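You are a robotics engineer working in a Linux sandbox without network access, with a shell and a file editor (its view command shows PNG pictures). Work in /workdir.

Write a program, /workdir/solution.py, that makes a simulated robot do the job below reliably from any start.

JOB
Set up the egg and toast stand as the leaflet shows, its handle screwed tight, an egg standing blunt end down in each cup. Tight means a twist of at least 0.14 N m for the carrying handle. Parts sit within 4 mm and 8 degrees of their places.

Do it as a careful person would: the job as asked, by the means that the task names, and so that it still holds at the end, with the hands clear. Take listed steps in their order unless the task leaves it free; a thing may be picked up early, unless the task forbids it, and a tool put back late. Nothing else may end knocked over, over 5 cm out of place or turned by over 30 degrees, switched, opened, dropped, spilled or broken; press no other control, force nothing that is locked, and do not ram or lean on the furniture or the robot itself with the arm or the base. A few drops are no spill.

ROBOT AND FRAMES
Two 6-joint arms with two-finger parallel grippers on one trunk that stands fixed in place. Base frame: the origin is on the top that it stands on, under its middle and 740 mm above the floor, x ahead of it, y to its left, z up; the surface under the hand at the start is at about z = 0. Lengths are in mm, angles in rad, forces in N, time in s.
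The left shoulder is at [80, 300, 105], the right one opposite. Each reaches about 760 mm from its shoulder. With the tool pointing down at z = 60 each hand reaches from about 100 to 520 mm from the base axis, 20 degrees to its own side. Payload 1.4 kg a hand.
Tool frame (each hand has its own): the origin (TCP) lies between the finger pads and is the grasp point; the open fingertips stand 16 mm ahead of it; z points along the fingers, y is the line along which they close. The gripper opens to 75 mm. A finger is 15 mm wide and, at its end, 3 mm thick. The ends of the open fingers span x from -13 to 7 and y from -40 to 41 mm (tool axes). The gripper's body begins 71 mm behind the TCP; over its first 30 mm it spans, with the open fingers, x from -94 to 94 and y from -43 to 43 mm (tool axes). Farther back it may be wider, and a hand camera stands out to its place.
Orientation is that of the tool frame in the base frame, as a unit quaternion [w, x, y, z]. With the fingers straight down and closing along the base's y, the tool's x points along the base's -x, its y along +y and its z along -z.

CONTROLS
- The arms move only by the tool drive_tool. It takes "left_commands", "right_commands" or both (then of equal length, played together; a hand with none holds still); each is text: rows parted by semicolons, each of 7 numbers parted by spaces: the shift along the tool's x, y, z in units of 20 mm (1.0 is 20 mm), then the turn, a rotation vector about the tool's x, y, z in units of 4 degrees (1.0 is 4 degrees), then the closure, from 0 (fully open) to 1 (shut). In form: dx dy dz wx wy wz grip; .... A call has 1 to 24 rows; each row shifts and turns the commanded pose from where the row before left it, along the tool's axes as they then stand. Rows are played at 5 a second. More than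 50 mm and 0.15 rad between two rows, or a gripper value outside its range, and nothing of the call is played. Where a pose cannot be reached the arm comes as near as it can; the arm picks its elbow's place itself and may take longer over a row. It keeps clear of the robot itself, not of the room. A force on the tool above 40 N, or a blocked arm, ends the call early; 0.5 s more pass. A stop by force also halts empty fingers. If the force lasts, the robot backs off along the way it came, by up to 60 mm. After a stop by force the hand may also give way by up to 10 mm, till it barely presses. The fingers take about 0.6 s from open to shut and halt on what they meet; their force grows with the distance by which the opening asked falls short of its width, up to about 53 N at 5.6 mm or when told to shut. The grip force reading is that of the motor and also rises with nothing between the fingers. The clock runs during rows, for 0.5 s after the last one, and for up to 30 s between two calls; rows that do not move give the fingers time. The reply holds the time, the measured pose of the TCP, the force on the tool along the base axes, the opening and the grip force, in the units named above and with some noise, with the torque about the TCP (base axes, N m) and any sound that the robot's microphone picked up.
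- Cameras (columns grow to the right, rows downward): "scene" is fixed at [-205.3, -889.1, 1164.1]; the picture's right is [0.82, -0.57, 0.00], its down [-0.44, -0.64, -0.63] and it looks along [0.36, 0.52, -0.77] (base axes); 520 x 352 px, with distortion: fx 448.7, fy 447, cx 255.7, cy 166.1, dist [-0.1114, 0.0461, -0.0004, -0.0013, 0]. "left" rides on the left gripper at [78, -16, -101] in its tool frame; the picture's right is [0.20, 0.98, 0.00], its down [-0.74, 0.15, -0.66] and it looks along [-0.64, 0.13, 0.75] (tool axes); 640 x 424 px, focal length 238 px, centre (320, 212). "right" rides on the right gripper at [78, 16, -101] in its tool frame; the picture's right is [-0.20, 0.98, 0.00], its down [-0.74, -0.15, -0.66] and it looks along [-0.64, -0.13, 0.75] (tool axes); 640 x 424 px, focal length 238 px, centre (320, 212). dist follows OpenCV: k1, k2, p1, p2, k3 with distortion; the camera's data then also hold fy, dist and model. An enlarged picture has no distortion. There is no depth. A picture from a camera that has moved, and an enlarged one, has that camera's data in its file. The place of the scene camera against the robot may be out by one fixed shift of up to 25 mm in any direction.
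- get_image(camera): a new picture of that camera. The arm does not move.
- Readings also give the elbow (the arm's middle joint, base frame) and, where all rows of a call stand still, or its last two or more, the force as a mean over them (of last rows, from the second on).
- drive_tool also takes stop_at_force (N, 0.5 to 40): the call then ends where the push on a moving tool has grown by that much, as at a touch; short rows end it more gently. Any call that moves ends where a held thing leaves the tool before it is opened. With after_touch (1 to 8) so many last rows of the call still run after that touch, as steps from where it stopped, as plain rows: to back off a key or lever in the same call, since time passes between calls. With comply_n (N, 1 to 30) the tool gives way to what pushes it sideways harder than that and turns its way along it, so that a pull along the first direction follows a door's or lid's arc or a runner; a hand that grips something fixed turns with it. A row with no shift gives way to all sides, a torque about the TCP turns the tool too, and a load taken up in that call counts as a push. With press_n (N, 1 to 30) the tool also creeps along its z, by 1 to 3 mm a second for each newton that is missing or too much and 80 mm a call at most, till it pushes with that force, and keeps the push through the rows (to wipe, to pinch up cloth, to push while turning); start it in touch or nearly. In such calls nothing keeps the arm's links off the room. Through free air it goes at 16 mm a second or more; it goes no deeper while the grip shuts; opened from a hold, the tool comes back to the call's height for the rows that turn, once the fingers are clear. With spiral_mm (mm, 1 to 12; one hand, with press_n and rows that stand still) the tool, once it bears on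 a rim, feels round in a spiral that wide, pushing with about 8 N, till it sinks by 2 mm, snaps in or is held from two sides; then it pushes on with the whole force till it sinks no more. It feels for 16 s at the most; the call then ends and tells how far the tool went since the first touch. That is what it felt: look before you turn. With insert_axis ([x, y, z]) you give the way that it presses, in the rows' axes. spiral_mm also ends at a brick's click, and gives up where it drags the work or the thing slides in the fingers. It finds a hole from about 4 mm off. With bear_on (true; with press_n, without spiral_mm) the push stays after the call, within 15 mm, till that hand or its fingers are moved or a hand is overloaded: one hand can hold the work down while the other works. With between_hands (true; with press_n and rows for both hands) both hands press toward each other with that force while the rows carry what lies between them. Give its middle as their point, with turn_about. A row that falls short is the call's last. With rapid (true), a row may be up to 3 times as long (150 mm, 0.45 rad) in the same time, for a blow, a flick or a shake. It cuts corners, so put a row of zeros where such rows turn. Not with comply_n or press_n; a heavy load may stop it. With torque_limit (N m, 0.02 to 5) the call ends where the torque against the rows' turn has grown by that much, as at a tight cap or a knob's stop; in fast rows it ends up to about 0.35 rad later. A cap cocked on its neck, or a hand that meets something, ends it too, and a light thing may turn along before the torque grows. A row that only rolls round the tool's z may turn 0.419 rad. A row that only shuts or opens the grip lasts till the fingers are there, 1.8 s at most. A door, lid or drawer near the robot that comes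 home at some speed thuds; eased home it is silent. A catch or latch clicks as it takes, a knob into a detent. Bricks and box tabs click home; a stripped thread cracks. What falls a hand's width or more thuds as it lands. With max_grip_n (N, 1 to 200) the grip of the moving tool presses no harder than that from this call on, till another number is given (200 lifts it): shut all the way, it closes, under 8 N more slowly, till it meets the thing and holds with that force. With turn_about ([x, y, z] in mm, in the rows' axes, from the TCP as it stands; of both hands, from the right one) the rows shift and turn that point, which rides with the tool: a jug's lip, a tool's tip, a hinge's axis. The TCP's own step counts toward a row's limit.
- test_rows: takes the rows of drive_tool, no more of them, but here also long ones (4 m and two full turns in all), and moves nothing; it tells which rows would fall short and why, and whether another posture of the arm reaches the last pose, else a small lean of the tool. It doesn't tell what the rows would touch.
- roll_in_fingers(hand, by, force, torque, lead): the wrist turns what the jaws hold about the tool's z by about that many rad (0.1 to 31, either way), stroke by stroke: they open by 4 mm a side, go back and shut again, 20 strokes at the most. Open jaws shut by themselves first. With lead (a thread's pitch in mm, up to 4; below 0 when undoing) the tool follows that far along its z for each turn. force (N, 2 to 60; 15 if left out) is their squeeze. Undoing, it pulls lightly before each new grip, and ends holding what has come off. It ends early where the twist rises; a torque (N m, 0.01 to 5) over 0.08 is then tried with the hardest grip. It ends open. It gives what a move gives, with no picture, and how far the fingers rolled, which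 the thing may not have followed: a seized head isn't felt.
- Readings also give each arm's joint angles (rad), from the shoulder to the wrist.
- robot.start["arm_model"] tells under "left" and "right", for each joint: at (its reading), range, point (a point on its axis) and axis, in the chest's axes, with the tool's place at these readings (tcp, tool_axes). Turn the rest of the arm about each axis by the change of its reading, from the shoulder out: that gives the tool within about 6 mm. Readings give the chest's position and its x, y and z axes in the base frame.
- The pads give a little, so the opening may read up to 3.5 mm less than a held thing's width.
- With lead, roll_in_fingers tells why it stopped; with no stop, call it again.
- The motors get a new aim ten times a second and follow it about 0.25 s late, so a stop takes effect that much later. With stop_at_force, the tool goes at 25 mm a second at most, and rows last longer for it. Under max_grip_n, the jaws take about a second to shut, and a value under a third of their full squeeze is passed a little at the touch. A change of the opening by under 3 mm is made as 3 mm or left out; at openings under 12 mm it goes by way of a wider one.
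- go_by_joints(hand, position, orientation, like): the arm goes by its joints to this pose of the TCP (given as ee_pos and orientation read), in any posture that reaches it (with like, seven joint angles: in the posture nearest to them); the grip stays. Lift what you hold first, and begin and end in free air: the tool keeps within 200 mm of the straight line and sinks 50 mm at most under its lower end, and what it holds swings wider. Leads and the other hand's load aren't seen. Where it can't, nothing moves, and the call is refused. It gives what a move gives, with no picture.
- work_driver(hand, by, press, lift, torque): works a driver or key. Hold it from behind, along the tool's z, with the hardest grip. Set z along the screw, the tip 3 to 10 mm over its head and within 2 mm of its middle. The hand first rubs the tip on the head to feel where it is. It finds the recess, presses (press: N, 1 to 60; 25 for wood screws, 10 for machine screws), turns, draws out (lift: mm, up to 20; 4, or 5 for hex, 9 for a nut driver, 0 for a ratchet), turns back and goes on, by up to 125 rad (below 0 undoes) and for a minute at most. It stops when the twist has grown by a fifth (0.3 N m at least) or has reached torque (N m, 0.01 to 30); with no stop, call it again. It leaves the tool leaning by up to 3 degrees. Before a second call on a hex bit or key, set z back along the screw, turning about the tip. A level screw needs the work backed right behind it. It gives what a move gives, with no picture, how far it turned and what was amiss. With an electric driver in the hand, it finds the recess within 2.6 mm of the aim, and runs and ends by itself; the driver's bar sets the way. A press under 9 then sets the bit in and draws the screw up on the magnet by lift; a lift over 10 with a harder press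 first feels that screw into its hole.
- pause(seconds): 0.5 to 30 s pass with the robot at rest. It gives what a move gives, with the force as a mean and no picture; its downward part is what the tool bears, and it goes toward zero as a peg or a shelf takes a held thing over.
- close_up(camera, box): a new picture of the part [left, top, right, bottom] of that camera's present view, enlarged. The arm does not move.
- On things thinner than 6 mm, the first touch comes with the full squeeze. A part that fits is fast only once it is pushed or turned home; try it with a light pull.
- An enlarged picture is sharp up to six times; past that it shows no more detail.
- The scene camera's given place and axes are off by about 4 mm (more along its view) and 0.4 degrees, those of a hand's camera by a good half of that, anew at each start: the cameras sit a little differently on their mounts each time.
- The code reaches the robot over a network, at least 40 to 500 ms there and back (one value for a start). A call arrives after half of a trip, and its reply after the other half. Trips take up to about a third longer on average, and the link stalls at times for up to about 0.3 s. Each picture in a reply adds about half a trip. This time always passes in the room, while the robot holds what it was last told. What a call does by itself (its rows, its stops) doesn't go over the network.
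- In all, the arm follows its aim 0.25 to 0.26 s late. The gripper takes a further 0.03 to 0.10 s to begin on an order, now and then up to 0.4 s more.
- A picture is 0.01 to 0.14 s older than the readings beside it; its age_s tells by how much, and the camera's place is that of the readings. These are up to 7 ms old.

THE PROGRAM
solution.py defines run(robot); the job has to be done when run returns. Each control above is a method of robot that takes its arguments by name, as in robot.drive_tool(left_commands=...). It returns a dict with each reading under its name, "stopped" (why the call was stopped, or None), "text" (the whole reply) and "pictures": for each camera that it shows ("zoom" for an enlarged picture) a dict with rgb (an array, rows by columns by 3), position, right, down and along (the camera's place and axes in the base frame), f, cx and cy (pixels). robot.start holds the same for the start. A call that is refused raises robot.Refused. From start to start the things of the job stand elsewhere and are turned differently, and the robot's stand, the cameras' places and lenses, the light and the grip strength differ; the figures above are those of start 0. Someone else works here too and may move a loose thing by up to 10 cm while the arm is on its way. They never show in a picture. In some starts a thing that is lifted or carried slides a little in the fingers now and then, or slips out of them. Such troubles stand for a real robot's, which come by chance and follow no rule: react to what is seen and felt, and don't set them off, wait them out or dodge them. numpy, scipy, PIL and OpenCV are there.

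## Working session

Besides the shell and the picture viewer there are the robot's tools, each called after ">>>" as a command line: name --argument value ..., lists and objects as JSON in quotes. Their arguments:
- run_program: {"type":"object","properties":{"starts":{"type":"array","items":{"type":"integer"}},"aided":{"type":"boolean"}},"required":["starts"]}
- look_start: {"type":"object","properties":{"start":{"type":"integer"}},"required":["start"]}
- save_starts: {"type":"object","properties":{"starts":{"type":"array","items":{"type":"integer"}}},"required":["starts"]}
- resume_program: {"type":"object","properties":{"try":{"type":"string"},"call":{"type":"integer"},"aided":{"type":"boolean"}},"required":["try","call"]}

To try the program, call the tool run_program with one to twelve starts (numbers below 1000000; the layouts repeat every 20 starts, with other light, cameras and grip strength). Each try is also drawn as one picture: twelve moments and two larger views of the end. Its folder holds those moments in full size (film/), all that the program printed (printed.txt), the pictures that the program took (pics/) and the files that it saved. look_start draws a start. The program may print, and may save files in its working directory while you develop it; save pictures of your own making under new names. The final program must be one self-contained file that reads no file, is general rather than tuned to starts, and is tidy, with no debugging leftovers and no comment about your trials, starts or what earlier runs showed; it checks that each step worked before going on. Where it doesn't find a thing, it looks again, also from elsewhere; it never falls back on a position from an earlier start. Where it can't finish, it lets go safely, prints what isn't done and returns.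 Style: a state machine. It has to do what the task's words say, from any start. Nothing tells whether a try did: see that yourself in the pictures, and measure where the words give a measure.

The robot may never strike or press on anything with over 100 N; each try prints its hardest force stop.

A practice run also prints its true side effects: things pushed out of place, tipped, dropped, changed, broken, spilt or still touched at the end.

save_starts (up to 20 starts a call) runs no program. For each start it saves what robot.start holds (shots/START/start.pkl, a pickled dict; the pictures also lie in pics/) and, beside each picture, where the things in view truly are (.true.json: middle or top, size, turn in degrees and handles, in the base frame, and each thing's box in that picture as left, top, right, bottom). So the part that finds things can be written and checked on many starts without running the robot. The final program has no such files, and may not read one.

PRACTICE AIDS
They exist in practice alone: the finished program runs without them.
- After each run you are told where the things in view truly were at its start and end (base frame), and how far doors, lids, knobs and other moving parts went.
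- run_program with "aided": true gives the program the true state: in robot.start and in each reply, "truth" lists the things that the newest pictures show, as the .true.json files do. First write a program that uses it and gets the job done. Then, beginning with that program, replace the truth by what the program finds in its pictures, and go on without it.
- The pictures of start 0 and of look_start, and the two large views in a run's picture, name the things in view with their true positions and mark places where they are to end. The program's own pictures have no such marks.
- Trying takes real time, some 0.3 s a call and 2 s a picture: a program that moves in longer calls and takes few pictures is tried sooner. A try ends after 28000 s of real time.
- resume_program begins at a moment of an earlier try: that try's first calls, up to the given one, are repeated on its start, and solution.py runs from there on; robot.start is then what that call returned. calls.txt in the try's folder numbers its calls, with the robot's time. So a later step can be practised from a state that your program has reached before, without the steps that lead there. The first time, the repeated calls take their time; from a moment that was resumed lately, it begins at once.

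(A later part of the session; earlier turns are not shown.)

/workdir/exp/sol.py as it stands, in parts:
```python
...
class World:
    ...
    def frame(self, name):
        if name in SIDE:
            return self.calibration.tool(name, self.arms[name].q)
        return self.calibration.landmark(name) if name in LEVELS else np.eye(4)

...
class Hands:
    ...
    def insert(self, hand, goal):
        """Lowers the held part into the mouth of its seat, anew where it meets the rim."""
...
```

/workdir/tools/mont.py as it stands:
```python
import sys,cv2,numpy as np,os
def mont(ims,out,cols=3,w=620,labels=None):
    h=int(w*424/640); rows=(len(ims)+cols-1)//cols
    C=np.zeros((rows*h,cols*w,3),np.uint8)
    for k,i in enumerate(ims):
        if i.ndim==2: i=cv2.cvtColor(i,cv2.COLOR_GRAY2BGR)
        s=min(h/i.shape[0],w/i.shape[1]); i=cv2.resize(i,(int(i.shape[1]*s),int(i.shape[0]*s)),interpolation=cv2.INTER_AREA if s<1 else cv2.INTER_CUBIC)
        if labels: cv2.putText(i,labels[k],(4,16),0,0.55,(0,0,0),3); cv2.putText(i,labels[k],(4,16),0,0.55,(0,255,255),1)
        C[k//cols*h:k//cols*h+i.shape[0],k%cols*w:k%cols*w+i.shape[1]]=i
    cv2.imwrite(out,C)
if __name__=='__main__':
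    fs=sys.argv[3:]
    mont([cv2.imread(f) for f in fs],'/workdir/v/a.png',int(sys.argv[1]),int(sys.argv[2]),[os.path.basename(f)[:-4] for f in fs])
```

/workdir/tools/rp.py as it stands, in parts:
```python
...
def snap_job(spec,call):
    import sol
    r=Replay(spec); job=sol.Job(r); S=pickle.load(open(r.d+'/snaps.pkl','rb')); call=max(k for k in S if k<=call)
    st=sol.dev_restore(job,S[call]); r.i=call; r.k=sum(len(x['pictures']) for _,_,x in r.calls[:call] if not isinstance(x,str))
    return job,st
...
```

```bash
cd /workdir && cat src/8_hands.py
```

```text
# ---------------------------------------------------------------- handling parts

HOVER = 2.5
TIGHT = 0.27    # N m beyond what the running thread takes
THREAD_START = 4.0
TAKING_SLACK, LEAVING_SLACK = 16.0, 8.0
TOO_AWKWARD = 8.0
NUDGES = [(0, 0, 0), (0, 0, 0), (0, 1, 0), (0, -1, 0), (1, 0, 0), (-1, 0, 0)]   # of the aim, after each miss


def opening(width, slack):
    return min(width + slack, FULL_GAP)


def headroom(kind, pose, tools):
    """How far the tool must rise for its fingers to be clear of a part."""
    return (placed(pose, kind.shape.bulk) @ [0, 0, 1, 1]).max() + 22 - tools[..., 2, 3] + 15 * (tilt_of(pose) > 0.3)


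@dataclass(eq=False)
class Plan:
    """Which hand takes which part, with the tool at which pose in the part's frame, and to which seat."""
    cost: float
    hand: str
    part: Part
    grasp: np.ndarray
    width: float
    seat: Seat


class Hands:
    """Picks parts up and puts them into seats. A goal is a seat with the very turn that the held part is to get."""

    def __init__(self, world, motion, eyes):
        self.world, self.motion, self.eyes, self.calibration = world, motion, eyes, world.calibration

    # ---- choosing a grasp

    def costs(self, hand, part, pose, grasps, gap):
        """How awkward it is to take or leave a part at a pose with each of some grasps; infinite if impossible."""
        tools = (pose @ grasps).reshape(-1, 4, 4)
        costs, rise = np.full(len(tools), np.inf), headroom(part.kind, pose, tools)
        path = [self.calibration.joints(hand, raised(tools, rise * share)) for share in (0, 0.25, 0.6, 1)]
        room = np.minimum(joint_room(path[0]), joint_room(path[2]))
        able = np.flatnonzero((room > 0) & (joint_room(path[3]) > -0.02) & (tools[:, 2, 2] < -0.4))
        if len(able):
            obstacles = Obstacles(self.world, hand, ignoring=[part], other_arm=())
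            clear = np.min([obstacles.clearance(q[able], gap) for q in path], axis=0)
            reach = length(tools[able, :3, 3] - ARM_FOOT[hand])
            sight_lines = np.linspace(apply(pose, 14 * Z), apply(tools[able], CAMERA_PLACE[hand]), 16, axis=1)[:, 2:]
            awkward = (9 * np.exp(-room[able] / 0.035) + 5 * np.exp(-clear / 4.5) + np.exp(-clear / 15)
                       + (reach / 500) ** 2 + abs(path[0][able, 4:]) @ [0.6, 0.1] + 0.6 * obstacles.blocks(sight_lines))
            costs[able] = np.where(clear > -3, awkward, np.inf)
            DEV["cost"] = room[able], clear, reach  # DEV
        return costs.reshape(grasps.shape[:-2])

    def plans(self, hand, parts, seat):
        """For each part the best ways of taking it that also suit a seat."""
        kind, goal = seat.kind, self.world.pose(seat)
        for family in kind.grasps + [kind.side_grasps] * any(part.is_fallen() for part in parts):
            grasps = kind.symmetries() @ family.poses[:, None]
            leaving = self.costs(hand, parts[0], goal, grasps, opening(family.width, LEAVING_SLACK)).min(1)
            able = leaving < TOO_AWKWARD
            for part in parts if able.any() else []:
                taking = self.costs(hand, part, self.world.pose(part), grasps[able], opening(family.width, TAKING_SLACK))
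                total = np.where(taking < TOO_AWKWARD, taking + (family.costs + 1.5 * leaving)[able, None], np.inf)
                if np.isfinite(total.min()):
                    grasp = grasps[able].reshape(-1, 4, 4)[total.argmin()]
                    yield Plan(total.min() + 2 * part.fumbled_by.count(hand), hand, part, grasp, family.width, seat)

    def best_plan(self, parts, seat):
        return min((plan for hand in SIDE for plan in self.plans(hand, parts, seat)), key=lambda plan: plan.cost, default=None)

    def aim(self, hand, seat):
        """Of the turns in which the held part fits a seat, the one that suits the arm best: its cost and the goal."""
        part, turns = self.world.held(hand), seat.kind.symmetries()
        costs = self.costs(hand, part, self.world.pose(seat), turns @ inverse(part.pose), part.width)
        return costs.min(), replace(seat, pose=seat.pose @ turns[costs.argmin()])

    # ---- taking

    def looseness(self, part):
        """The covariance of a part's play where it stands or lies."""
        if part.is_fallen():
            return spread(0.7, 0.03, shift(part.kind.shape.middle))
        return spread(0.5, part.kind.lean, shift(max(self.world.sunk(part), 0) / 2 * Z))

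    def spot(self, view, part, distance):
        """Sees whether a part is still about where it was, and where exactly."""
        doubt = self.calibration.doubt(view, part.frame, part.pose) + self.looseness(part)
        level = turn(-untwist(self.world.pose(part))[3:])
        return self.eyes.refit(part, [view], *(doubt + spread([d, d, 0.3], 0.005, level) for d in (0.4 * distance, distance)))

    def is_undisturbed(self, hand, part, distance):
        """Looks whether a part, and the loose ones near it, are still where they were. A seated one stays with its seat."""
        view = self.eyes.look(hand)
        anchored = self.eyes.orient(view)
        near = [other for other in self.world.parts if other.frame == "table" and other is not part
                and length((other.pose - self.world.pose(part))[:2, 3]) < 160 and self.eyes.share(view, other) > 0.8]
        gone = [other for other in [part] + near if self.spot(view, other, distance) is False and not anchored.get(other.frame)]
        for other in gone:
            self.world.forget(other)
        return not gone

    def reach_for(self, plan):
        """Brings the open fingers round a part."""
        world, motion, hand, part = self.world, self.motion, plan.hand, plan.part
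        rise = headroom(part.kind, world.pose(part), world.pose(part) @ plan.grasp)
        above = self.calibration.joints(hand, raised(world.pose(part) @ plan.grasp, rise))
        motion.travel(hand, above, gap=opening(plan.width, TAKING_SLACK))
        if self.is_undisturbed(hand, part, 5):
            motion.slide(hand, raised(world.pose(part) @ plan.grasp, rise - 3), world.pose(part) @ plan.grasp, stride=7)
            if self.is_undisturbed(hand, part, 3):
                motion.settle(hand, world.pose(part) @ plan.grasp, 2.0, free=not part.is_fallen())
                return
        raise Setback(f"the {part.kind.name} or a part near it is not where it was")

    def pick(self, plan):
        """Takes a part and lifts it."""
        world, motion, hand, part = self.world, self.motion, plan.hand, plan.part
        self.reach_for(plan)
        if part.is_fallen():
            motion.slide(hand, raised(world.pose(part) @ plan.grasp, -3), stride=2, free=False)
        world.vacate(part)
        world.attach(part, hand)
        part.width = plan.width
        motion.close(hand, part.kind.squeeze)
        log("gripped", part.kind.name, world.arms[hand].gap, untwist(part.pose @ plan.grasp)[:3])  # DEV
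        self.centre(part)
        self.check_grip(hand)
        motion.rise(hand, 30, stride=6, free=False)
        dev_drop(self, hand, "lift")  # DEV
        self.check_grip(hand)

    def centre(self, part):
        """The closing fingers bring a part's axis into their middle plane, and a flat part's face too."""
        _, face, axis = part.pose[:3, :3].T
        facing = face * np.sign(face[1]) if part.width < 6 else unit(Y - axis[1] * axis)
        pose = turn(np.cross(facing, Y)) @ part.pose
        part.pose = shift(-pose[1, 3] * Y) @ pose
        part.doubt = self.slip(part, 1.0) + (spread(2, 0.02) if part.doubt is None else part.doubt)

    def slip(self, part, size):
        """The covariance of a part's sliding in the fingers."""
        wobble = 0.06 if part.kind.name == "egg" else 0.015
        return size ** 2 * spread([1.5, 0.6, 1.5], [wobble, 0.05, wobble], inverse(part.pose) @ shift(6 * Z))

    def check_grip(self, hand, part=None):
        part = part or self.world.held(hand)
        if abs(self.world.arms[hand].gap - part.width) > 2.2 + 0.06 * part.width:
            raise Setback(f"the {part.kind.name} is not in the fingers as it should be")

    # ---- seating

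    def gauge(self, hand, goal, slip=1.0):
        """Measures the held part against its goal, with each camera that sees it. Tells if one of them saw the seat."""
        part, world, eyes = self.world.held(hand), self.world, self.eyes
        mouth = apply(world.pose(goal), box((-45, 45), (-45, 45), [goal.entry]))
        around = np.vstack([mouth, apply(world.pose(part), part.kind.shape.corners)])
        cameras = [hand] + [camera for camera in (OTHER[hand], "scene") if eyes.would_show(camera, part)]
        seen = eyes.look_at(cameras, goal.frame, around)
        if False in seen.values() and not any(seen.values()):
            raise Setback(f"the {goal.frame} is not where it was")
        views = [view for view in seen if seen[view] or view.camera == hand]
        if eyes.refit(part, views, *(part.doubt + self.slip(part, size) for size in (slip, 3.0))) is False:
            if not eyes.refit(part, views, self.slip(part, 7.0), self.slip(part, 7.0)):
                raise Setback(f"the {part.kind.name} does not show in the fingers")
        return any(seen.values())

    def tool_for(self, hand, goal, height):
        """The tool's pose that holds the part this high over its goal."""
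        return raised(self.world.pose(goal) @ inverse(self.world.held(hand).pose), height)

    def offset(self, hand, goal):
        """The held part's twist from its goal."""
        return untwist(inverse(self.world.pose(goal)) @ self.world.pose(self.world.held(hand)))

    def miss(self, hand, goal):
        """How far the held part's feet are beside their holes."""
        x = self.offset(hand, goal)
        return math.hypot(x[0], abs(x[1]) + (30 * abs(x[5]) if goal.kind.name == "hoop" else 0))

    def carry(self, hand, seat):
        """Brings the held part over a seat, and gives its goal there."""
        part = self.world.held(hand)
        self.eyes.refit(part, [self.eyes.look(hand)], part.doubt, part.doubt + self.slip(part, 4.0), support=0.7)
        for _ in range(3):
            cost, goal = self.aim(hand, seat)
            if not np.isfinite(cost):
                break
            tool = self.tool_for(hand, goal, seat.entry + 16)
            self.motion.travel(hand, self.calibration.joints(hand, tool))
            dev_drop(self, hand, "carry")  # DEV
            self.check_grip(hand)
            self.gauge(hand, goal)
            change = untwist(inverse(tool) @ self.tool_for(hand, goal, seat.entry + 16))
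            if length(change[:3]) < 6 and length(change[3:]) < 0.12:
                return goal
        raise Setback(f"the {seat.kind.name} cannot be seated as it is held")

    def watch(self, hand, goal):
        """Has the other hand look on, unless it does already."""
        other = OTHER[hand]
        if self.motion.is_parked(other) and self.motion.visit(other, self.eyes.vantages(other, self.world.held(hand))):
            log("watch", self.world.arms[other].q)  # DEV
            self.gauge(hand, goal)

    def line_up(self, hand, goal, height):
        """Comes down to a height over the goal till the joints, which move in little jerks, stop near enough."""
        misses = []
        while len(misses) < 5 and min(misses[-1:], default=FAR) > 0.6 + 0.1 * len(misses):
            if self.offset(hand, goal)[2] < height + 3:
                self.motion.slide(hand, self.tool_for(hand, goal, height + 5), stride=4)
            self.motion.slide(hand, self.tool_for(hand, goal, height), stride=2.5)
            log("  lined", self.offset(hand, goal)[:3], 1000 * self.offset(hand, goal)[3:])  # DEV
            misses.append(self.miss(hand, goal))
            if len(misses) >= 3 and min(misses) > 2.5:
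                raise Setback(f"something is in the way of the {goal.kind.name}")

    def insert(self, hand, goal):
        """Lowers the held part into the mouth of its seat, anew where it meets the rim."""
        sure, misses = goal.kind.name != "hoop", 0
        for attempt in range(8):
            aim = replace(goal, pose=goal.pose @ shift(NUDGES[misses % len(NUDGES)]))
            if not sure:
                self.watch(hand, goal)
            self.line_up(hand, aim, goal.entry + HOVER)
            sure = self.gauge(hand, goal, slip=0.3) and attempt < 2
            log("hover", self.offset(hand, goal)[:3], 1000 * self.offset(hand, goal)[3:])  # DEV
            if self.miss(hand, aim) > 1.1 + 0.1 * attempt:
                continue
            self.motion.slide(hand, self.tool_for(hand, aim, goal.entry - 7), stride=2, free=False)
            log("tap", self.offset(hand, goal)[:3], 1000 * self.offset(hand, goal)[3:], self.world.arms[hand].force)  # DEV
            if self.offset(hand, goal)[2] < goal.entry - 3:
                return
            self.motion.slide(hand, self.tool_for(hand, goal, goal.entry + HOVER + 6), stride=4, free=False)
            sure, misses = False, misses + 1
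        raise Setback(f"the {goal.kind.name} does not go in")

    def push_home(self, hand, goal):
        """Slides the held part down its seat, and sees that it has come to the height at which it should rest."""
        rest = THREAD_START if goal.kind.name == "handle" else 0.0
        for attempt in range(3):
            self.motion.slide(hand, self.tool_for(hand, goal, rest - 1.5 - 2 * attempt), stride=3, free=False)
            log("home", self.offset(hand, goal)[:3], 1000 * self.offset(hand, goal)[3:], self.world.arms[hand].force)  # DEV
            if not rest + 1.5 < self.offset(hand, goal)[2] < rest + 8:
                break
        self.motion.ease(hand)
        for look in (self.gauge, self.watch):
            look(hand, goal)
            log("rests", self.offset(hand, goal)[:3], 1000 * self.offset(hand, goal)[3:])  # DEV
            if self.offset(hand, goal)[2] < (2 * rest + goal.entry) / 3 + 0.5 and self.miss(hand, goal) < 4:
                return
        raise Setback(f"the {goal.kind.name} does not go home")

    def set_down(self, hand, goal):
        """Lowers the held part onto the table."""
        self.motion.slide(hand, self.tool_for(hand, goal, goal.entry + 4), stride=4)
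        self.motion.slide(hand, self.tool_for(hand, goal, -3), stride=2, free=False)
        self.motion.ease(hand)

    def lay_aside(self, hand):
        """Puts the held part down in a free place, however it is held."""
        world, motion, part = self.world, self.motion, self.world.held(hand)
        spot = world.free_spots(hand, [part])[0]
        tool = shift(spot) @ pointing(bearing(spot - ARM_FOOT[hand]), 0.2)
        under = (placed(tool @ part.pose, part.kind.shape.bulk) @ [0, 0, 1, -1]).min()
        tool = raised(tool, max(spot[2] - under, FINGERTIP + 3))
        motion.travel(hand, self.calibration.joints(hand, raised(tool, 30)))
        motion.slide(hand, tool, stride=3, free=False)
        self.release(hand, "table")
        motion.rise(hand, 60)
        world.forget(part)

    def release(self, hand, frame):
        """Lets the held part go."""
        part = self.world.held(hand)
        self.world.attach(part, frame)
        self.motion.open(hand, opening(part.width, LEAVING_SLACK))

    def withdraw(self, hand, part):
        self.motion.rise(hand, headroom(part.kind, self.world.pose(part), self.world.frame(hand)), stride=7)

    def examine(self, part, cameras):
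        """Measures a part that was put down. Tells whether it is there, or None if no camera shows its place."""
        around = apply(self.world.pose(part), np.vstack([box((-50, 50), (-50, 50), [10]), part.kind.shape.corners]))
        seen = self.eyes.look_at([camera for camera in cameras if self.eyes.would_show(camera, part)], part.frame, around)
        return self.measure(part, [view for view in seen if seen[view] is not False])

    def measure(self, part, views):
        return self.eyes.refit(part, views, self.looseness(part) + spread([0.3, 0.3, 1.5], 0.01),
                               4 * self.looseness(part) + spread(3, 0.03))

    # ---- screwing

    def stroke(self, hand, part):
        """The grasps of the handle's knob in the longest clockwise stroke that a hand can make."""
        upright = self.world.frame("base") @ shift(part.pose[2, 3] * Z)
        ahead = bearing(upright[:3, 3] - ARM_FOOT[hand]) - yaw_of(upright)
        strokes = turn(Z, ahead + np.arange(1.82, -1.83, -0.14)) @ part.kind.grasps[0].poses[1:, None]
        able = joint_room(self.calibration.joints(hand, upright @ strokes)) > 0.05
        best = np.argmax(able.sum(1) - np.arange(len(able)))
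        return strokes[best, able[best]]

    def wind_back(self, hand, part, stroke):
        """Takes the open fingers round the knob to the start of a stroke."""
        tools = self.world.frame("base") @ shift(part.pose[2, 3] * Z) @ stroke
        nearest = length(untwist(inverse(self.world.frame(hand)) @ tools)[:, 3:]).argmin()
        self.motion.open(hand, opening(part.width, TAKING_SLACK))
        self.motion.follow(hand, self.calibration.joints(hand, tools[nearest::-1]))

    def wind_on(self, hand, part, stroke, twists):
        """Turns the handle through a stroke, noting the twists that it takes. Tells whether it has become tight."""
        arm, height = self.world.arms[hand], part.pose[2, 3]
        tools = self.world.frame("base") @ shift(height * Z) @ stroke
        self.motion.settle(hand, tools[0], 2.0)
        self.motion.close(hand, part.kind.squeeze)
        self.check_grip(hand, part)
        path, stiff = self.calibration.joints(hand, raised(tools[1:], -2.5)), 0
        while len(path) and stiff < 2:
            rows = 1 if stiff else 2 if height < 0.9 else 4 if height < 1.8 else 13
            self.motion.follow(hand, path[:rows], free=False)
            path = path[rows:]
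            running = np.median(twists) if len(twists) > 3 else 0.12
            stiff = stiff + 1 if arm.torque[2] - running > TIGHT else 0
            twists.append(arm.torque[2])
        log("stroke", height, np.array(twists[-9:]))  # DEV
        self.motion.ease(hand)
        return stiff == 2
```

```bash
cd /workdir && cat src/5_world.py
```

```text
# ---------------------------------------------------------------- what the robot knows


class Setback(Exception):
    """A step did not turn out as planned."""


class NoWay(Setback):
    """An arm cannot get to a place, and has not set out."""


class Grasps:
    """Poses of the tool in a part's frame that all give the same width between the pads, each with a cost.

    The pads meet one of some points a depth ahead of the TCP, and the tool tilts by some degrees toward an azimuth.
    """

    def __init__(self, width, points, depth, tilts, best_tilt, azimuth=0.0):
        points = np.reshape(points, (-1, 3))
        index, tilt = grid(np.arange(len(points)), tilts)
        self.width = width
        self.poses = shift(points[index]) @ pointing(azimuth, tilt * DEG) @ shift(-self.contact(depth, tilt * DEG))
        self.costs = abs(tilt - best_tilt) / 30 + abs(points[index, 0]) / 40

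    def contact(self, depth, tilt):
        return depth * Z


class SideGrasps(Grasps):
    """Grasps of a part that lies on its side. The depth tells how far the fingertips reach below its axis."""

    def __init__(self, width, heights, depth, azimuth=0.0):
        tilts = [-135, -120, -105, -90, -75, *range(-62, -29, 4), 75, 90, 105, 120, 135]
        super().__init__(width, np.outer(heights, Z), depth, tilts, 0, azimuth)
        self.costs /= 3

    def contact(self, depth, tilt):
        down = np.outer(-np.sign(tilt) * np.cos(tilt), X) + np.outer(abs(np.sin(tilt)), Z)
        return np.outer(2.5 + 5.5 * np.clip(3 * down[:, 0], -1, 1), X) + FINGERTIP * Z - depth * down


def resting(shape, axis, angle):
    """The pose of a shape that is tipped over on a level surface, with its middle over the origin."""
    T = turn(axis, angle * DEG) @ shift(-shape.middle)
    return raised(T, -apply(T, np.vstack(shape.pieces))[:, 2].min())


@dataclass(eq=False)
class Kind:
    """One sort of part and how to handle it."""
    name: str
    shape: Shape
    tones: tuple        # the least and the most of its two colour tones, if it has a colour of its own
    turns: int          # in how many equal turns about its axis it looks the same
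    squeeze: float
    lean: tuple         # how much it may lean and turn where it stands
    falls: tuple        # by how many degrees it tips when it falls; on a bare surface by the first
    grasps: list
    side_grasps: Grasps

    def symmetries(self):
        return turn(Z, np.arange(self.turns) * 2 * math.pi / self.turns)


ROUND, HARD = 24, 200
KINDS = {kind.name: kind for kind in [
    Kind("handle", HANDLE, ((0.25, 0.05), (0.95, 0.65)), ROUND, HARD, (0.01, 0.01, 0.01), (88, 72, 0),
         [Grasps(27.2, 98 * Z, 5, range(0, 41, 5), 5)], SideGrasps(27.2, [96], 9)),
    Kind("hoop", HOOP, None, 2, HARD, (0.05, 0.005, 0.012), (90, 70, 50, 30, 110, 8),
         [Grasps(4.2, HOOP.path[22:47:3], 8, range(-8, 53, 4), 0), Grasps(64.2, 45 * Z, 4, range(0, 56, 4), 0, math.pi / 2)],
         SideGrasps(64.2, [48], 2.0, math.pi / 2)),
    Kind("salt pot", SALT, ((-0.2, -0.15), (0.22, 0.3)), ROUND, 25, (0.015, 0.015, 0.01), (90, 0),
         [Grasps(27.4, 45 * Z, 6, range(-10, 41, 10), 10)], SideGrasps(27.4, [40], 9)),
    Kind("cup", CUP, ((-1.2, -0.7), (-0.12, -0.03)), ROUND, 20, (0.015, 0.015, 0.01), (75, 95, 180, 25, 0),
         [Grasps(44.5, 35 * Z, 6, range(0, 33, 8), 8)], SideGrasps(44.5, [35], 10)),
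    Kind("egg", EGG, ((0.1, 0.15), (0.8, 0.65)), ROUND, 11, (0.05, 0.05, 0.01), (95, 60, 25, 130, 165, 0),
         [Grasps(40.5, 25 * Z, 8, range(0, 25, 8), 8)], SideGrasps(40.5, [24], 10)),
    Kind("spoon", SPOON, None, 2, HARD, (0.035, 0.035, 0.025), (91, 72, 110, 50),
         [Grasps(4.0, 88 * Z, 5, range(0, 56, 5), 15)], SideGrasps(8.4, [52], 3.5, math.pi / 2))]}


@dataclass(eq=False)
class Part:
    """A part with its pose in the frame of what holds it: the table, the rack, the base or a hand."""
    kind: Kind
    frame: str
    pose: np.ndarray
    doubt: np.ndarray = None
    width: float = None
    fumbled_by: tuple = ()

    def is_fallen(self):
        return self.frame not in SIDE and tilt_of(self.pose) > 0.3


@dataclass(eq=False)
class Seat:
    """A place for a part on the base, the rack or the table."""
    kind: Kind
    frame: str
    pose: np.ndarray
    entry: float = 0.0  # how far the part sinks from the seat's mouth
    holes: tuple = ()
    part: Part = None
    tries: int = 0
    done: bool = False


def leaflet():
    """The seats on the base in the leaflet's order."""
    def sunk(name, holes, yaw=0.0):
        return Seat(KINDS[name], "base", standing(*np.mean(holes, 0)[:2], -HOLE_DEPTH, yaw), HOLE_DEPTH, holes)

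    return ([Seat(KINDS["handle"], "base", np.eye(4), STUD_HEIGHT)] + [sunk("hoop", pair, math.pi / 2) for pair in HOOP_HOLES]
            + [sunk("salt pot", [SALT_HOLE])] + [sunk("cup", [hole]) for hole in CUP_HOLES]
            + [Seat(KINDS["egg"], "base", standing(x, y, 12), 14) for x, y, _, _ in CUP_HOLES]
            + [sunk("spoon", [hole]) for hole in SPOON_HOLES])


def rack_sockets():
    def socket(name, pose, depth, radius, legs):
        return Seat(KINDS[name], "rack", pose, depth, [(*apply(pose, [x, 0, depth]), radius) for x in legs])

    return ([socket("hoop", pose, 14, 3.2, (-30, 30)) for pose in RACK_HOOPS]
            + [socket("spoon", pose, 18, 5.1, (0,)) for pose in RACK_SPOONS])


class Arm:
    """An arm as its motors know it: the angles that it was told, those that it reads, and why they differ.

    A joint comes to rest short of its command by a sag and, against its last motion, by a drag. Both are learnt.
    The shoulder's drag grows as the arm leans out.
    """

    def __init__(self, hand, start):
        self.hand, self.closure = hand, 0.0
        self.read(start)
        self.told = self.q
        self.mount = inverse(forward(hand, self.q)) @ camera_pose(start["pictures"][hand])
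        self.lag = np.column_stack([np.zeros(6), [0.005, 0.011, 0.009, 0.009, 0.009, 0.007]])
        self.lag_cov = np.tile(np.diag([0.005, 0.003]) ** 2, (6, 1, 1))

    def read(self, reply):
        w, x, y, z = reply[f"{self.hand}_orientation"]
        self.q = backward(self.hand, twist(np.r_[reply[f"{self.hand}_ee_pos"], Rotation.from_quat([x, y, z, w]).as_rotvec()]))
        self.gap = reply[f"{self.hand}_finger_gap"]
        self.force, self.torque = np.array(reply[f"{self.hand}_force"]), np.array(reply[f"{self.hand}_torque"])

    @staticmethod
    def burden(q):
        return np.array([1, 1 + 0.9 * math.sin(q[1]), 1, 1, 1, 1])

    def commands(self, path):
        """The commands that take the joints along a path, and each joint's last sense of motion, from -1 to 1."""
        sense, commands = np.zeros(6), []
        for before, q in zip([self.q, *path], path):
            sense = np.clip(sense + (q - before) / 0.0015, -1, 1)
            commands.append(q + self.lag[:, 0] + sense * self.burden(q) * self.lag[:, 1])
        return commands, sense

    def learn_lag(self, sense, travel):
        """Takes in where a move has ended. A joint that has not followed shows only the least that its drag can be."""
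        self.lag_cov += np.diag([0.003, 0.001]) ** 2 * min(1.0, 0.03 + abs(travel).max())
        for j in np.flatnonzero(abs(sense) == 1):
            h, cov = np.array([1, sense[j] * self.burden(self.q)[j]]), self.lag_cov[j]
            surprise = np.clip(self.told[j] - self.q[j] - h @ self.lag[j], -0.015, 0.015)
            if sense[j] * surprise > 0 or abs(travel[j]) > 0.002:
                gain = cov @ h / (h @ cov @ h + 0.003 ** 2)
                self.lag[j] += gain * surprise
                self.lag_cov[j] = cov - np.outer(gain, h @ cov)


class World:
    """Where the arms, the landmarks and the parts are believed to be."""

    def __init__(self, start):
        self.calibration = Calibration()
        self.arms = {hand: Arm(hand, start) for hand in SIDE}
        self.landmarks, self.parts, self.seats = set(), [], leaflet()
        self.holders = rack_sockets()   # and the eggs' rings, once these are found
        self.last_seen, self.surveyed = {}, False

    def frame(self, name):
        if name in SIDE:
            return self.calibration.tool(name, self.arms[name].q)
        return self.calibration.landmark(name) if name in LEVELS else np.eye(4)

    def pose(self, part):
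        return self.frame(part.frame) @ part.pose

    def attach(self, part, frame):
        part.frame, part.pose = frame, inverse(self.frame(frame)) @ self.pose(part)

    def held(self, hand):
        return next((part for part in self.parts if part.frame == hand), None)

    def missing(self, kind):
        return sum(seat.kind is kind for seat in self.seats) - sum(part.kind is kind for part in self.parts)

    def add(self, kind, pose):
        self.parts.append(Part(kind, "table", pose))
        self.occupy(self.parts[-1])

    def forget(self, part):
        self.last_seen[part.kind.name] = self.pose(part)[:3, 3] * [1, 1, 0]
        self.vacate(part)
        self.parts.remove(part)

    def vacate(self, part):
        for seat in self.seats + self.holders:
            if seat.part is part:
                seat.part, seat.done = None, False

    def occupy(self, part):
        for seat in self.free_seats(part.kind):
            if length((self.pose(seat) - self.pose(part))[:3, 3]) < 10:
                self.attach(part, seat.frame)
                seat.part = part

    def can_take(self, seat):
        """Whether a seat is there to be filled: an egg's only once its cup stands."""
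        return seat.kind.name != "egg" or seat.frame != "base" or self.seats[self.seats.index(seat) - len(CUP_HOLES)].done

    def free_seats(self, kind):
        return [seat for seat in self.seats + self.holders if seat.kind is kind and not seat.part and self.can_take(seat)]

    def shape(self, landmark, close=False):
        """What is to be seen of a landmark; from close by, the rack's free sockets tell more than its rim."""
        holes = [hole for seat in self.seats + self.holders if seat.frame == landmark and not seat.part for hole in seat.holes]
        if landmark == "base":
            return base_shape(holes)
        return holes_alone(holes, BRIGHTER) if close and holes else TRAY

    def bulk(self, ignoring=()):
        """Balls for the parts, the rack's sockets and the eggs' rings."""
        bulk = [placed(self.pose(part), part.kind.shape.bulk) for part in self.parts if part not in ignoring]
        for seat in self.holders if "rack" in self.landmarks else []:
            bulk += [placed(self.frame(seat.frame), balls([x, y, z - r - 3], r + 4)) for x, y, z, r in seat.holes]
            bulk += [] if seat.holes else [placed(self.pose(seat), balls(ring(16, 3, 10), 3))]
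        return np.vstack([POLE] + bulk)

    def leaflet_front(self):
        """The leaflet stands behind the trays and leans away from the robot."""
        return max([self.frame(name)[0, 3] + TRAY_HALF[0] + 5 for name in self.landmarks - {"base"}], default=500.0)

    def ground(self, points):
        """The height of what lies under points."""
        height = np.zeros(points.shape[:-1])
        for name in self.landmarks:
            half, top = (BASE_HALF, BASE_TOP) if name == "base" else (TRAY_HALF, TRAY_FLOOR)
            over = (abs(apply(inverse(self.frame(name)), points)[..., :2]) < half).all(-1)
            height = np.maximum(height, over * top)
        return height

    def sunk(self, part):
        """How much of a part's lower end is hidden in a socket, a hole or a cup, or is too near its rim to tell from it."""
        for seat in self.seats[1:] + self.holders:
            if seat.kind is part.kind:
                offset = inverse(self.pose(seat)) @ self.pose(part)
                if length(offset[:2, 3]) < 10 and tilt_of(offset) < 0.3:
                    return seat.entry + 4 - offset[2, 3]
        return -1.0

    def could_rest(self, kind, pose):
        """Whether a part at a pose would be borne up all round its middle."""
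        bulk = placed(pose, kind.shape.bulk)
        over = bulk[:, 2] - bulk[:, 3] - self.ground(bulk[:, :3])
        touches = bulk[(over < 9) | (gaps(bulk[:, None], self.bulk()) < 7), :3] - apply(pose, kind.shape.middle)
        return over.min() > -HOLE_DEPTH - 4 and (touches @ ring(1, 0, 12).T).max(0, initial=-FAR).min() > -10

    def free_spots(self, hand, ignoring=()):
        """The two roomiest level places within an arm's easy reach."""
        spots = box(np.arange(140, self.leaflet_front() - 70, 25), np.arange(-620, 260, 25), [0])
        spots = spots[abs(length((spots - ARM_FOOT[hand])[:, :2]) - 350) < 90]
        heights = self.ground(spots[:, None] + lathe((0, 30), (0, 60), count=10))
        spots[:, 2] = heights.max(1)
        room = gaps(balls(spots, 0)[:, None], self.bulk(ignoring), 150) - 15 * np.ptp(heights, axis=1) - 4 * spots[:, 2]
        best = spots[room.argmax()]
        return best, spots[np.where(length(spots - best) > 90, room, -np.inf).argmax()]


class Hull:
    """Convex pieces as their face planes, for a cautious measure of distance."""

    def __init__(self, pieces):
        planes = [np.unique(ConvexHull(piece).equations.round(6), axis=0) for piece in pieces]
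        self.planes, self.starts = np.vstack(planes), np.cumsum([0] + [len(p) for p in planes[:-1]])

    def distance(self, points):
        return np.maximum.reduceat(points @ self.planes[:, :3].T + self.planes[:, 3], self.starts, axis=1).min(1)


FINGER_HULL = Hull(FINGER)
BODY_HULL = {hand: Hull(pieces) for hand, pieces in GRIPPER_BODY.items()}
FAR, TALLEST = 40.0, 115.0


def gaps(a, b, most=FAR):
    """The least distance between two sets of balls."""
    apart = length(a[..., :, None, :3] - b[..., None, :, :3]) - a[..., :, None, 3] - b[..., None, :, 3]
    return apart.min((-1, -2), initial=most)


class Obstacles:
    """All that one arm must keep clear of; the other arm counts at each of some heights over its present place."""

    def __init__(self, world, hand, ignoring=(), other_arm=(0,)):
        self.world, self.hand = world, hand
        other = np.vstack(arm_bulk(OTHER[hand], world.arms[OTHER[hand]].q))
        self.robot = np.vstack([POLE] + [placed(shift(height * Z), other) for height in other_arm])
        self.bulk = np.vstack([self.robot, world.bulk([world.held(hand), *ignoring])])

    def room_clearance(self, bulk):
        points, radius = bulk[..., :3], bulk[..., 3]
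        over = points[..., 2] - (self.world.ground(points) if self.world.surveyed else TALLEST)
        before = 0.87 * (self.world.leaflet_front() + 0.55 * np.minimum(points[..., 2], 260) - points[..., 0])
        return (np.minimum(over, before) - radius).min(-1)

    def gripper_clearance(self, tools, gap):
        corners = np.vstack(finger_pieces(gap) + GRIPPER_BODY[self.hand])
        may_touch = corners[:, 2] == FINGERTIP
        clear = np.minimum(self.room_clearance(placed(tools, balls(corners, -8.0 * may_touch))), FAR)
        local = apply(inverse(tools), self.bulk[:, :3])
        poses, near = np.nonzero((abs(local - [3, 0, -92]) - self.bulk[:, 3:] < np.array([105, 62, 108]) + FAR).all(-1))
        if len(near):
            points = local[poses, near]
            beside = np.column_stack([points[:, 0], abs(points[:, 1]) - gap / 2, points[:, 2]])
            distance = np.minimum(BODY_HULL[self.hand].distance(points), FINGER_HULL.distance(beside))
            np.minimum.at(clear, poses, distance - self.bulk[near, 3])
        return clear

    def blocks(self, lines):
        """Whether anything stands in each of some lines of points."""
        distance, nearest = KDTree(self.bulk[:, :3]).query(lines)
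        return (distance - self.bulk[nearest, 3] < 6).any(-1)

    def load_clearance(self, loads):
        clear = self.room_clearance(loads)
        for i, load in enumerate(loads):
            middle = load[:, :3].mean(0)
            reach = (length(load[:, :3] - middle) + load[:, 3]).max() + FAR
            clear[i] = min(clear[i], gaps(load, self.bulk[length(self.bulk[:, :3] - middle) - self.bulk[:, 3] < reach]))
        return clear

    def clearance(self, q, gap, load=None):
        """For rows of joint angles, how far the arm, its gripper and the balls of a load are from anything else."""
        tools = self.world.calibration.tool(self.hand, q)
        upper, fore, gripper = arm_bulk(self.hand, q)
        measures = [self.gripper_clearance(tools, gap), gaps(fore, self.robot), self.room_clearance(fore),
                    gaps(upper, gripper) + 10]
        if load is not None:
            measures.append(self.load_clearance(placed(tools, load)))
        return np.min(measures, axis=0)
```

```bash
cd /workdir && cat tools/rp.py | head -c 3500; sed -n 197,216p runs/021_start42/log.txt | cut -c1-220; echo; sed -n 230,257p runs/021_start46/log.txt | cut -c1-200
```

```text
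# replay helpers
import sys,glob,json,pickle,time,os,cv2,numpy as np
sys.path[:0]=['/workdir/exp','/workdir/tools']
from mont import mont
def rdir(spec):
    a=str(spec).split(':'); return sorted(glob.glob(f'/workdir/runs/{int(a[0]):03d}_start'+(a[1] if a[1:] else '*')))[0]
def pics(d): return (pickle.load(open(d+'/before.pkl','rb')) if os.path.exists(d+'/before.pkl') else [])+sorted([f for f in glob.glob(d+'/pics/*.png') if '/000_' not in f],key=lambda f:int(f.split('/')[-1].split('_')[0]))
def pfile(d,n,P=None): return os.path.dirname(pics(d)[0])+f'/000_{n}.png' if isinstance(n,str) else (P or pics(d))[n]
def rgb(f): return cv2.imread(f)[...,::-1].copy()
class End(BaseException): pass
class Replay:
    class Refused(Exception): pass
    def __init__(s,spec,upto=10**9):
        s.d=rdir(spec); s.start,s.calls=pickle.load(open(s.d+'/calls.pkl','rb')); s.P=pics(s.d); s.i=s.k=0; s.upto=min(upto,len(s.calls))
        for c,p in s.start['pictures'].items(): p['rgb']=rgb(pfile(s.d,c))
    def __getattr__(s,name):
        if name.startswith('__'): raise AttributeError(name)
        def call(**kw):
            if s.i>=s.upto: raise End()
            n,k,r=s.calls[s.i]; s.i+=1
            if n!=name: print('diverged at',s.i,n,name); raise End()
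            if isinstance(r,str): raise s.Refused(r)
            r=dict(r,pictures={c:dict(p) for c,p in r['pictures'].items()})
            for p in r['pictures'].values(): p['rgb']=rgb(s.P[s.k]); s.k+=1
            return r
        return call
def snap_job(spec,call):
    import sol
    r=Replay(spec); job=sol.Job(r); S=pickle.load(open(r.d+'/snaps.pkl','rb')); call=max(k for k in S if k<=call)
    st=sol.dev_restore(job,S[call]); r.i=call; r.k=sum(len(x['pictures']) for _,_,x in r.calls[:call] if not isinstance(x,str))
    return job,st
def view_at(job,call):
    """steps the arms to a picture call and develops it"""
    r=job.robot
    while r.i<call:
        n,k,rep=r.calls[r.i]
        try: rep=getattr(r,n)()
        except r.Refused: continue
        if not rep['pictures']: job.motion.take_in(rep)
    return job.eyes.develop(k['camera'],list(rep['pictures'].values())[0])
210 332s == fetch
211 336s tight route left 40.00 4.99 4.99
213 341s refit hoop rack [-0.9 6.7 -2.1] [9.9 5.1 8.3] [0.89] [70] sd [2.08 0.43 1.21] #111
215 343s refit hoop rack [-1.27 -0.57 -1.52] [2.35 1.55 2.75] [0.76] [78] sd [2.14 0.32 1.21] #112
216 344s gripped hoop 3.70 [0.44 -1.59 0.74]
217 346s == place
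218 346s refit hoop left [5.3 -1.1 0.2] [-4.9 -38.2 -2.1] [0.91] [75] sd [1.32 0.18 1.44] #113
221 352s sight base left [0.69 -0.01 2.04] [2.29 -0.02 -0.99] 0.99 156 #114
221 352s refit hoop left [1.92 0.36 -2.55] [6.4 -16.4 -7.9] [0.88] [76] sd [0.97 0.13 1.09] #115
222 354s   lined [-0.9 0.7 13.4] [-0.3 7.0 2.6]
224 357s   lined [-1.0 0.4 16.8] [-2.5 5.8 4.9]
226 359s   lined [-2.5 1.5 19.4] [0.7 5.0 2.6]
228 361s   lined [-1.9 1.5 14.7] [-1.6 8.1 1.9]
230 364s   lined [-0.6 1.7 18.9] [1.46 -0.31 2.85]
231 364s sight base left [-2.14 -0.48 1.51] [2.3 1.2 3.5] 0.97 147 #116
231 364s refit hoop left [1.68 0.13 -0.43] [1.2 -15.5 0.2] [0.93] [61] sd [1.23 0.18 0.93] #117
231 364s hover [1.6 -0.1 16.5] [1.3 -11.5 0.9]
231 364s SETBACK the left arm does not reach
231 364s == recover
231 364s tight route right -23.60 -62.64 13.83

241 380s == place
242 380s refit hoop left [1.07 -0.19 -0.22] [14.6 -11.7 3.8] [0.93] [74] sd [1.07 0.15 1.28] #127
245 388s sight base left [-0.1 -0.7 3.3] [2.8 -7.1 7.6] 0.99 153 #128
246 388s sight base scene [0.11 0.00 -0.04] [-0.08 0.39 0.10] 0.91 122 #129
246 388s refit hoop left [-0.12 -0.24 0.05] [0.01 1.90 -0.10] [0.92 0.68] [75, 62] sd [0.13 0.06 0.15] #130
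247 390s   lined [-2.7 1.3 19.5] [5.6 4.9 -2.4]
249 392s   lined [0.1 -0.1 16.5] [2.7 1.8 4.0]
250 392s sight base left [1.16 -0.13 2.47] [2.21 -1.63 2.09] 0.99 146 #131
251 392s sight base scene [0.11 0.18 0.14] [0.07 0.00 0.18] 0.88 112 #132
251 392s refit hoop left [0.19 -0.62 -0.09] [-7.1 -0.7 -2.5] [0.91 0.64] [54, 53] sd [0.25 0.08 0.20] #133
251 392s hover [0.0 0.7 13.8] [-1.7 6.9 0.4]
252 394s tap [0.2 -0.2 12.7] [-3.0 -0.8 0.4] [2.8 -8.0 3.2]
253 395s home [0.24 -0.04 1.73] [-1.9 -5.4 0.1] [1.8 -5.1 2.6]
254 396s home [0.72 -1.01 -1.53] [-5.3 -2.4 -0.3] [-1.4 3.5 1.7]
256 397s sight base left [0.45 -0.18 0.27] [-0.74 -0.14 1.14] 0.99 116 #134
257 397s sight base scene [0.08 -0.00 -0.04] [0.00 0.39 0.11] 0.83 112 #135
257 397s refit hoop left [-0.50 -0.21 0.12] [-7.5 10.8 7.2] [0.71 0.70] [45, 47] sd [0.29 0.11 0.29] #136
257 397s rests [-0.59 0.73 0.23] [-8.7 8.8 8.3]
259 400s == check
260 400s sight base left [0.02 -0.67 -0.20] [-2.43 -0.64 0.52] 0.99 127 #137
261 400s sight base scene [0.09 -0.03 -0.04] [-0.01 0.32 0.06] 0.83 115 #138
261 400s refit hoop base [-0.20 0.06 0.42] [18.0 -3.5 0.2] [0.85 0.70] [66, 56] sd [0.27 0.10 0.18] #139
261 400s SEATED hoop True [-0.79 0.78 0.64] 0.62 0.49
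261 400s == choose
261 400s PLAN salt pot right 27.40 0 [0.0 0.0 51.0] to base [0.0 -54.0] 0 False 4.18
261 400s == fetch
261 400s tight route left 5.92 5.92 40.00
263 408s tight route right -21.03 -66.56 16.35
```

```bash
cd /workdir && sed -n 95,162p src/1_geometry.py; grep -n "def arm_bulk" -A22 src/2_shapes.py; grep -n "^POLE" -A3 src/2_shapes.py
```

```text
    """The covariance of a twist, from standard deviations along and about the axes of a frame."""
    cov = np.diag(np.r_[np.broadcast_to(shifts, 3), np.broadcast_to(turns, 3)] ** 2.0)
    if frame is None:
        return cov
    R, p = frame[:3, :3], frame[:3, 3]
    A = np.block([[R, np.cross(p, R.T).T], [np.zeros((3, 3)), R]])
    return A @ cov @ A.T


# ---------------------------------------------------------------- arm kinematics
# Joints: yaw, shoulder, elbow, wrist pitch, wrist side swing, roll.

SIDE = {"left": 1.0, "right": -1.0}
OTHER = {"left": "right", "right": "left"}
ARM_FOOT = {hand: np.array([60.0, 300 * side, 105.0]) for hand, side in SIDE.items()}
JOINT_MIN = np.array([-2.58, -1.535, 0.36, -1.535, -1.535, -2.059])
JOINT_MAX = np.array([2.58, 2.059, 3.054, 1.535, 1.535, 2.059])
SHOULDER, UPPER_ARM, WRIST = 20.0, 264.0, 74.0
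FOREARM = np.array([-60.0, 0, 245.0])
HAND = np.array([44.0, 0, 166.3])
POINT_DOWN = np.diag([-1.0, 1, -1, 1])


def arm_frames(hand, q):
    """The frames of shoulder, elbow, wrist pitch, wrist swing and tool."""
    shoulder = shift(ARM_FOOT[hand]) @ turn(Z, q[..., 0]) @ shift(SHOULDER * X) @ turn(Y, q[..., 1])
    elbow = shoulder @ shift(UPPER_ARM * Z) @ turn(Y, q[..., 2])
    pitch = elbow @ shift(FOREARM) @ turn(Y, q[..., 3])
    swing = pitch @ shift(WRIST * Z) @ turn(X, q[..., 4])
    return shoulder, elbow, pitch, swing, swing @ turn(Z, q[..., 5]) @ shift(HAND)


def forward(hand, q):
    return arm_frames(hand, q)[-1]


def backward(hand, T):
    """The joint angles of one tool pose or many; NaN where the arm is too short."""
    w = apply(T, -HAND) - ARM_FOOT[hand]
    yaw = np.arctan2(w[..., 1], w[..., 0])
    R = turn(Z, -yaw) @ T
    swing = -np.arcsin(np.clip(R[..., 1, 2], -1, 1))
    slope = np.arctan2(R[..., 0, 2], R[..., 2, 2]) % (2 * math.pi)
    roll = np.arctan2(R[..., 1, 0], R[..., 1, 1])
    r = np.hypot(w[..., 0], w[..., 1]) - SHOULDER - WRIST * np.sin(slope)
    z = w[..., 2] - WRIST * np.cos(slope)
    fore = length(FOREARM)
    c = (r * r + z * z - UPPER_ARM ** 2 - fore ** 2) / (2 * UPPER_ARM * fore)
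    bend = np.arccos(np.where(abs(c) <= 1, c, np.nan))
    shoulder = np.arctan2(r, z) - np.arctan2(fore * np.sin(bend), UPPER_ARM + fore * c)
    elbow = bend - math.atan2(FOREARM[0], FOREARM[2])
    return np.stack([yaw, shoulder, elbow, slope - shoulder - elbow, swing, roll], -1)


def joint_room(q):
    """How far the nearest joint is from its end, negative if out of reach; a nearly straight elbow counts little."""
    return np.nan_to_num(np.minimum((q - JOINT_MIN) * [1, 1, 0.3, 1, 1, 1], JOINT_MAX - q).min(-1), nan=-1.0)


def pointing(azimuth, tilt, roll=0.0):
    """The tool pointing down, tilted toward an azimuth; without roll its camera is on the low side."""
    return turn(Z, azimuth) @ turn(Y, -np.asarray(tilt, float)) @ POINT_DOWN @ turn(Z, roll)


def grid(*axes):
    return [a.ravel() for a in np.meshgrid(*axes, indexing="ij")]


193:def arm_bulk(hand, q):
194-    """Balls for an arm's foot and upper arm, for its forearm and wrist, and for its gripper."""
195-    shoulder, elbow, _, swing, tool = arm_frames(hand, q)
196-    foot = np.broadcast_to(shift(ARM_FOOT[hand]), tool.shape)
197-    gripper = balls([[-44, 0, -125], [-20, 0, -80], [-68, 0, -80], [-25, 0, -35], [0, 0, -5], CAMERA_PLACE[hand]],
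198-                    [45, 62, 62, 52, 42, 22])
199-    return (np.concatenate([placed(foot, balls([[0, 0, -70], [0, 0, 0]], 55)),
200-                            placed(shoulder, balls(np.linspace(60 * Z, UPPER_ARM * Z, 4), 48))], -2),
201-            np.concatenate([placed(elbow, balls(np.linspace([-50, 0, 50], FOREARM, 4), 44)),
202-                            placed(swing, balls([[0, 0, 0], [-60, 0, 0]], 45))], -2),
203-            placed(tool, gripper))
204-
205-
180:POLE = balls([[0, 0, z] for z in range(20, 500, 60)], 45)
181-
182-
183-def finger_pieces(gap):
```

```bash
cd /workdir && cat > /tmp/d.py <<'E'
import sys; sys.path.insert(0,'/workdir/tools')
from rp import *
import sol
np.set_printoptions(precision=2,suppress=True,linewidth=150)
for spec,calls in (("21:42",(210,217,231)),("21:46",(261,263))):
    for c in calls:
        job,st=snap_job(spec,c)
        print(spec,c,st.__name__,[ (h,a.q, job.world.frame(h)[:3,3]) for h,a in job.world.arms.items()])
E
OMP_NUM_THREADS=1 python3 /tmp/d.py | cut -c1-330; grep -n "watch" runs/021_start42/log.txt runs/021_start46/log.txt | cut -c1-150; ls runs/021_start42 runs/021_start42/film | head -30
```

```text
21:42 210 choose [('left', array([-0.58,  0.49,  1.7 ,  0.5 ,  1.11, -1.42]), array([330.67, -66.02, 135.56])), ('right', array([ 0.51, -0.75,  2.5 ,  0.59,  0.16,  0.17]), array([ 275.28, -205.39,  115.27]))]
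21:42 217 place [('left', array([-0.36, -0.28,  2.13,  0.68, -0.17, -0.22]), array([349.52, 217.52, 119.23])), ('right', array([ 0.01, -0.35,  1.5 ,  1.41,  0.01,  0.01]), array([ 284.13, -301.73,  284.33]))]
21:42 231 recover [('left', array([-1.03,  0.91,  0.53,  1.13,  0.13,  0.28]), array([ 342.74, -172.06,  117.07])), ('right', array([-3.09, -0.36,  1.39,  3.31, -0.04, -3.13]), array([ 162.85, -300.13,  398.62]))]
21:46 261 choose [('left', array([-1.15,  0.75,  0.81,  1.03, -0.2 , -0.45]), array([ 305.31, -160.38,  116.57])), ('right', array([ 3.1 , -0.36,  1.37,  3.32,  0.04,  3.11]), array([ 144.72, -294.35,  393.52]))]
21:46 263 recover [('left', array([ 3.14, -0.34,  1.36,  3.33, -0.  ,  3.13]), array([194.39, 298.62, 422.52])), ('right', array([ 3.1 , -0.36,  1.37,  3.32,  0.04,  3.11]), array([ 144.72, -294.35,  393.52]))]
runs/021_start42/log.txt:128:149 259s watch [-0.91 0.08 2.06 0.10 0.57 1.81]
runs/021_start42/log.txt:167:186 312s watch [-0.58 0.49 1.70 0.50 1.11 -1.42]
runs/021_start46/log.txt:118:136 247s watch [-0.39 0.10 2.02 1.32 -0.96 1.29]
runs/021_start46/log.txt:160:180 305s watch [-0.58 0.05 1.95 0.37 0.76 -0.85]
runs/021_start46/log.txt:196:212 349s watch [1.04 -1.20 2.87 0.50 0.61 1.93]
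runs/021_start42:
calls.pkl
calls.txt
film
film.png
fits.pkl
log.txt
pics
printed.txt
snaps.pkl
solution.py

runs/021_start42/film:
00_0s.png
01_30s.png
02_60s.png
03_77s.png
04_95s.png
05_122s.png
06_148s.png
07_187s.png
08_220s.png
09_262s.png
10_330s.png
11_410s.png
```

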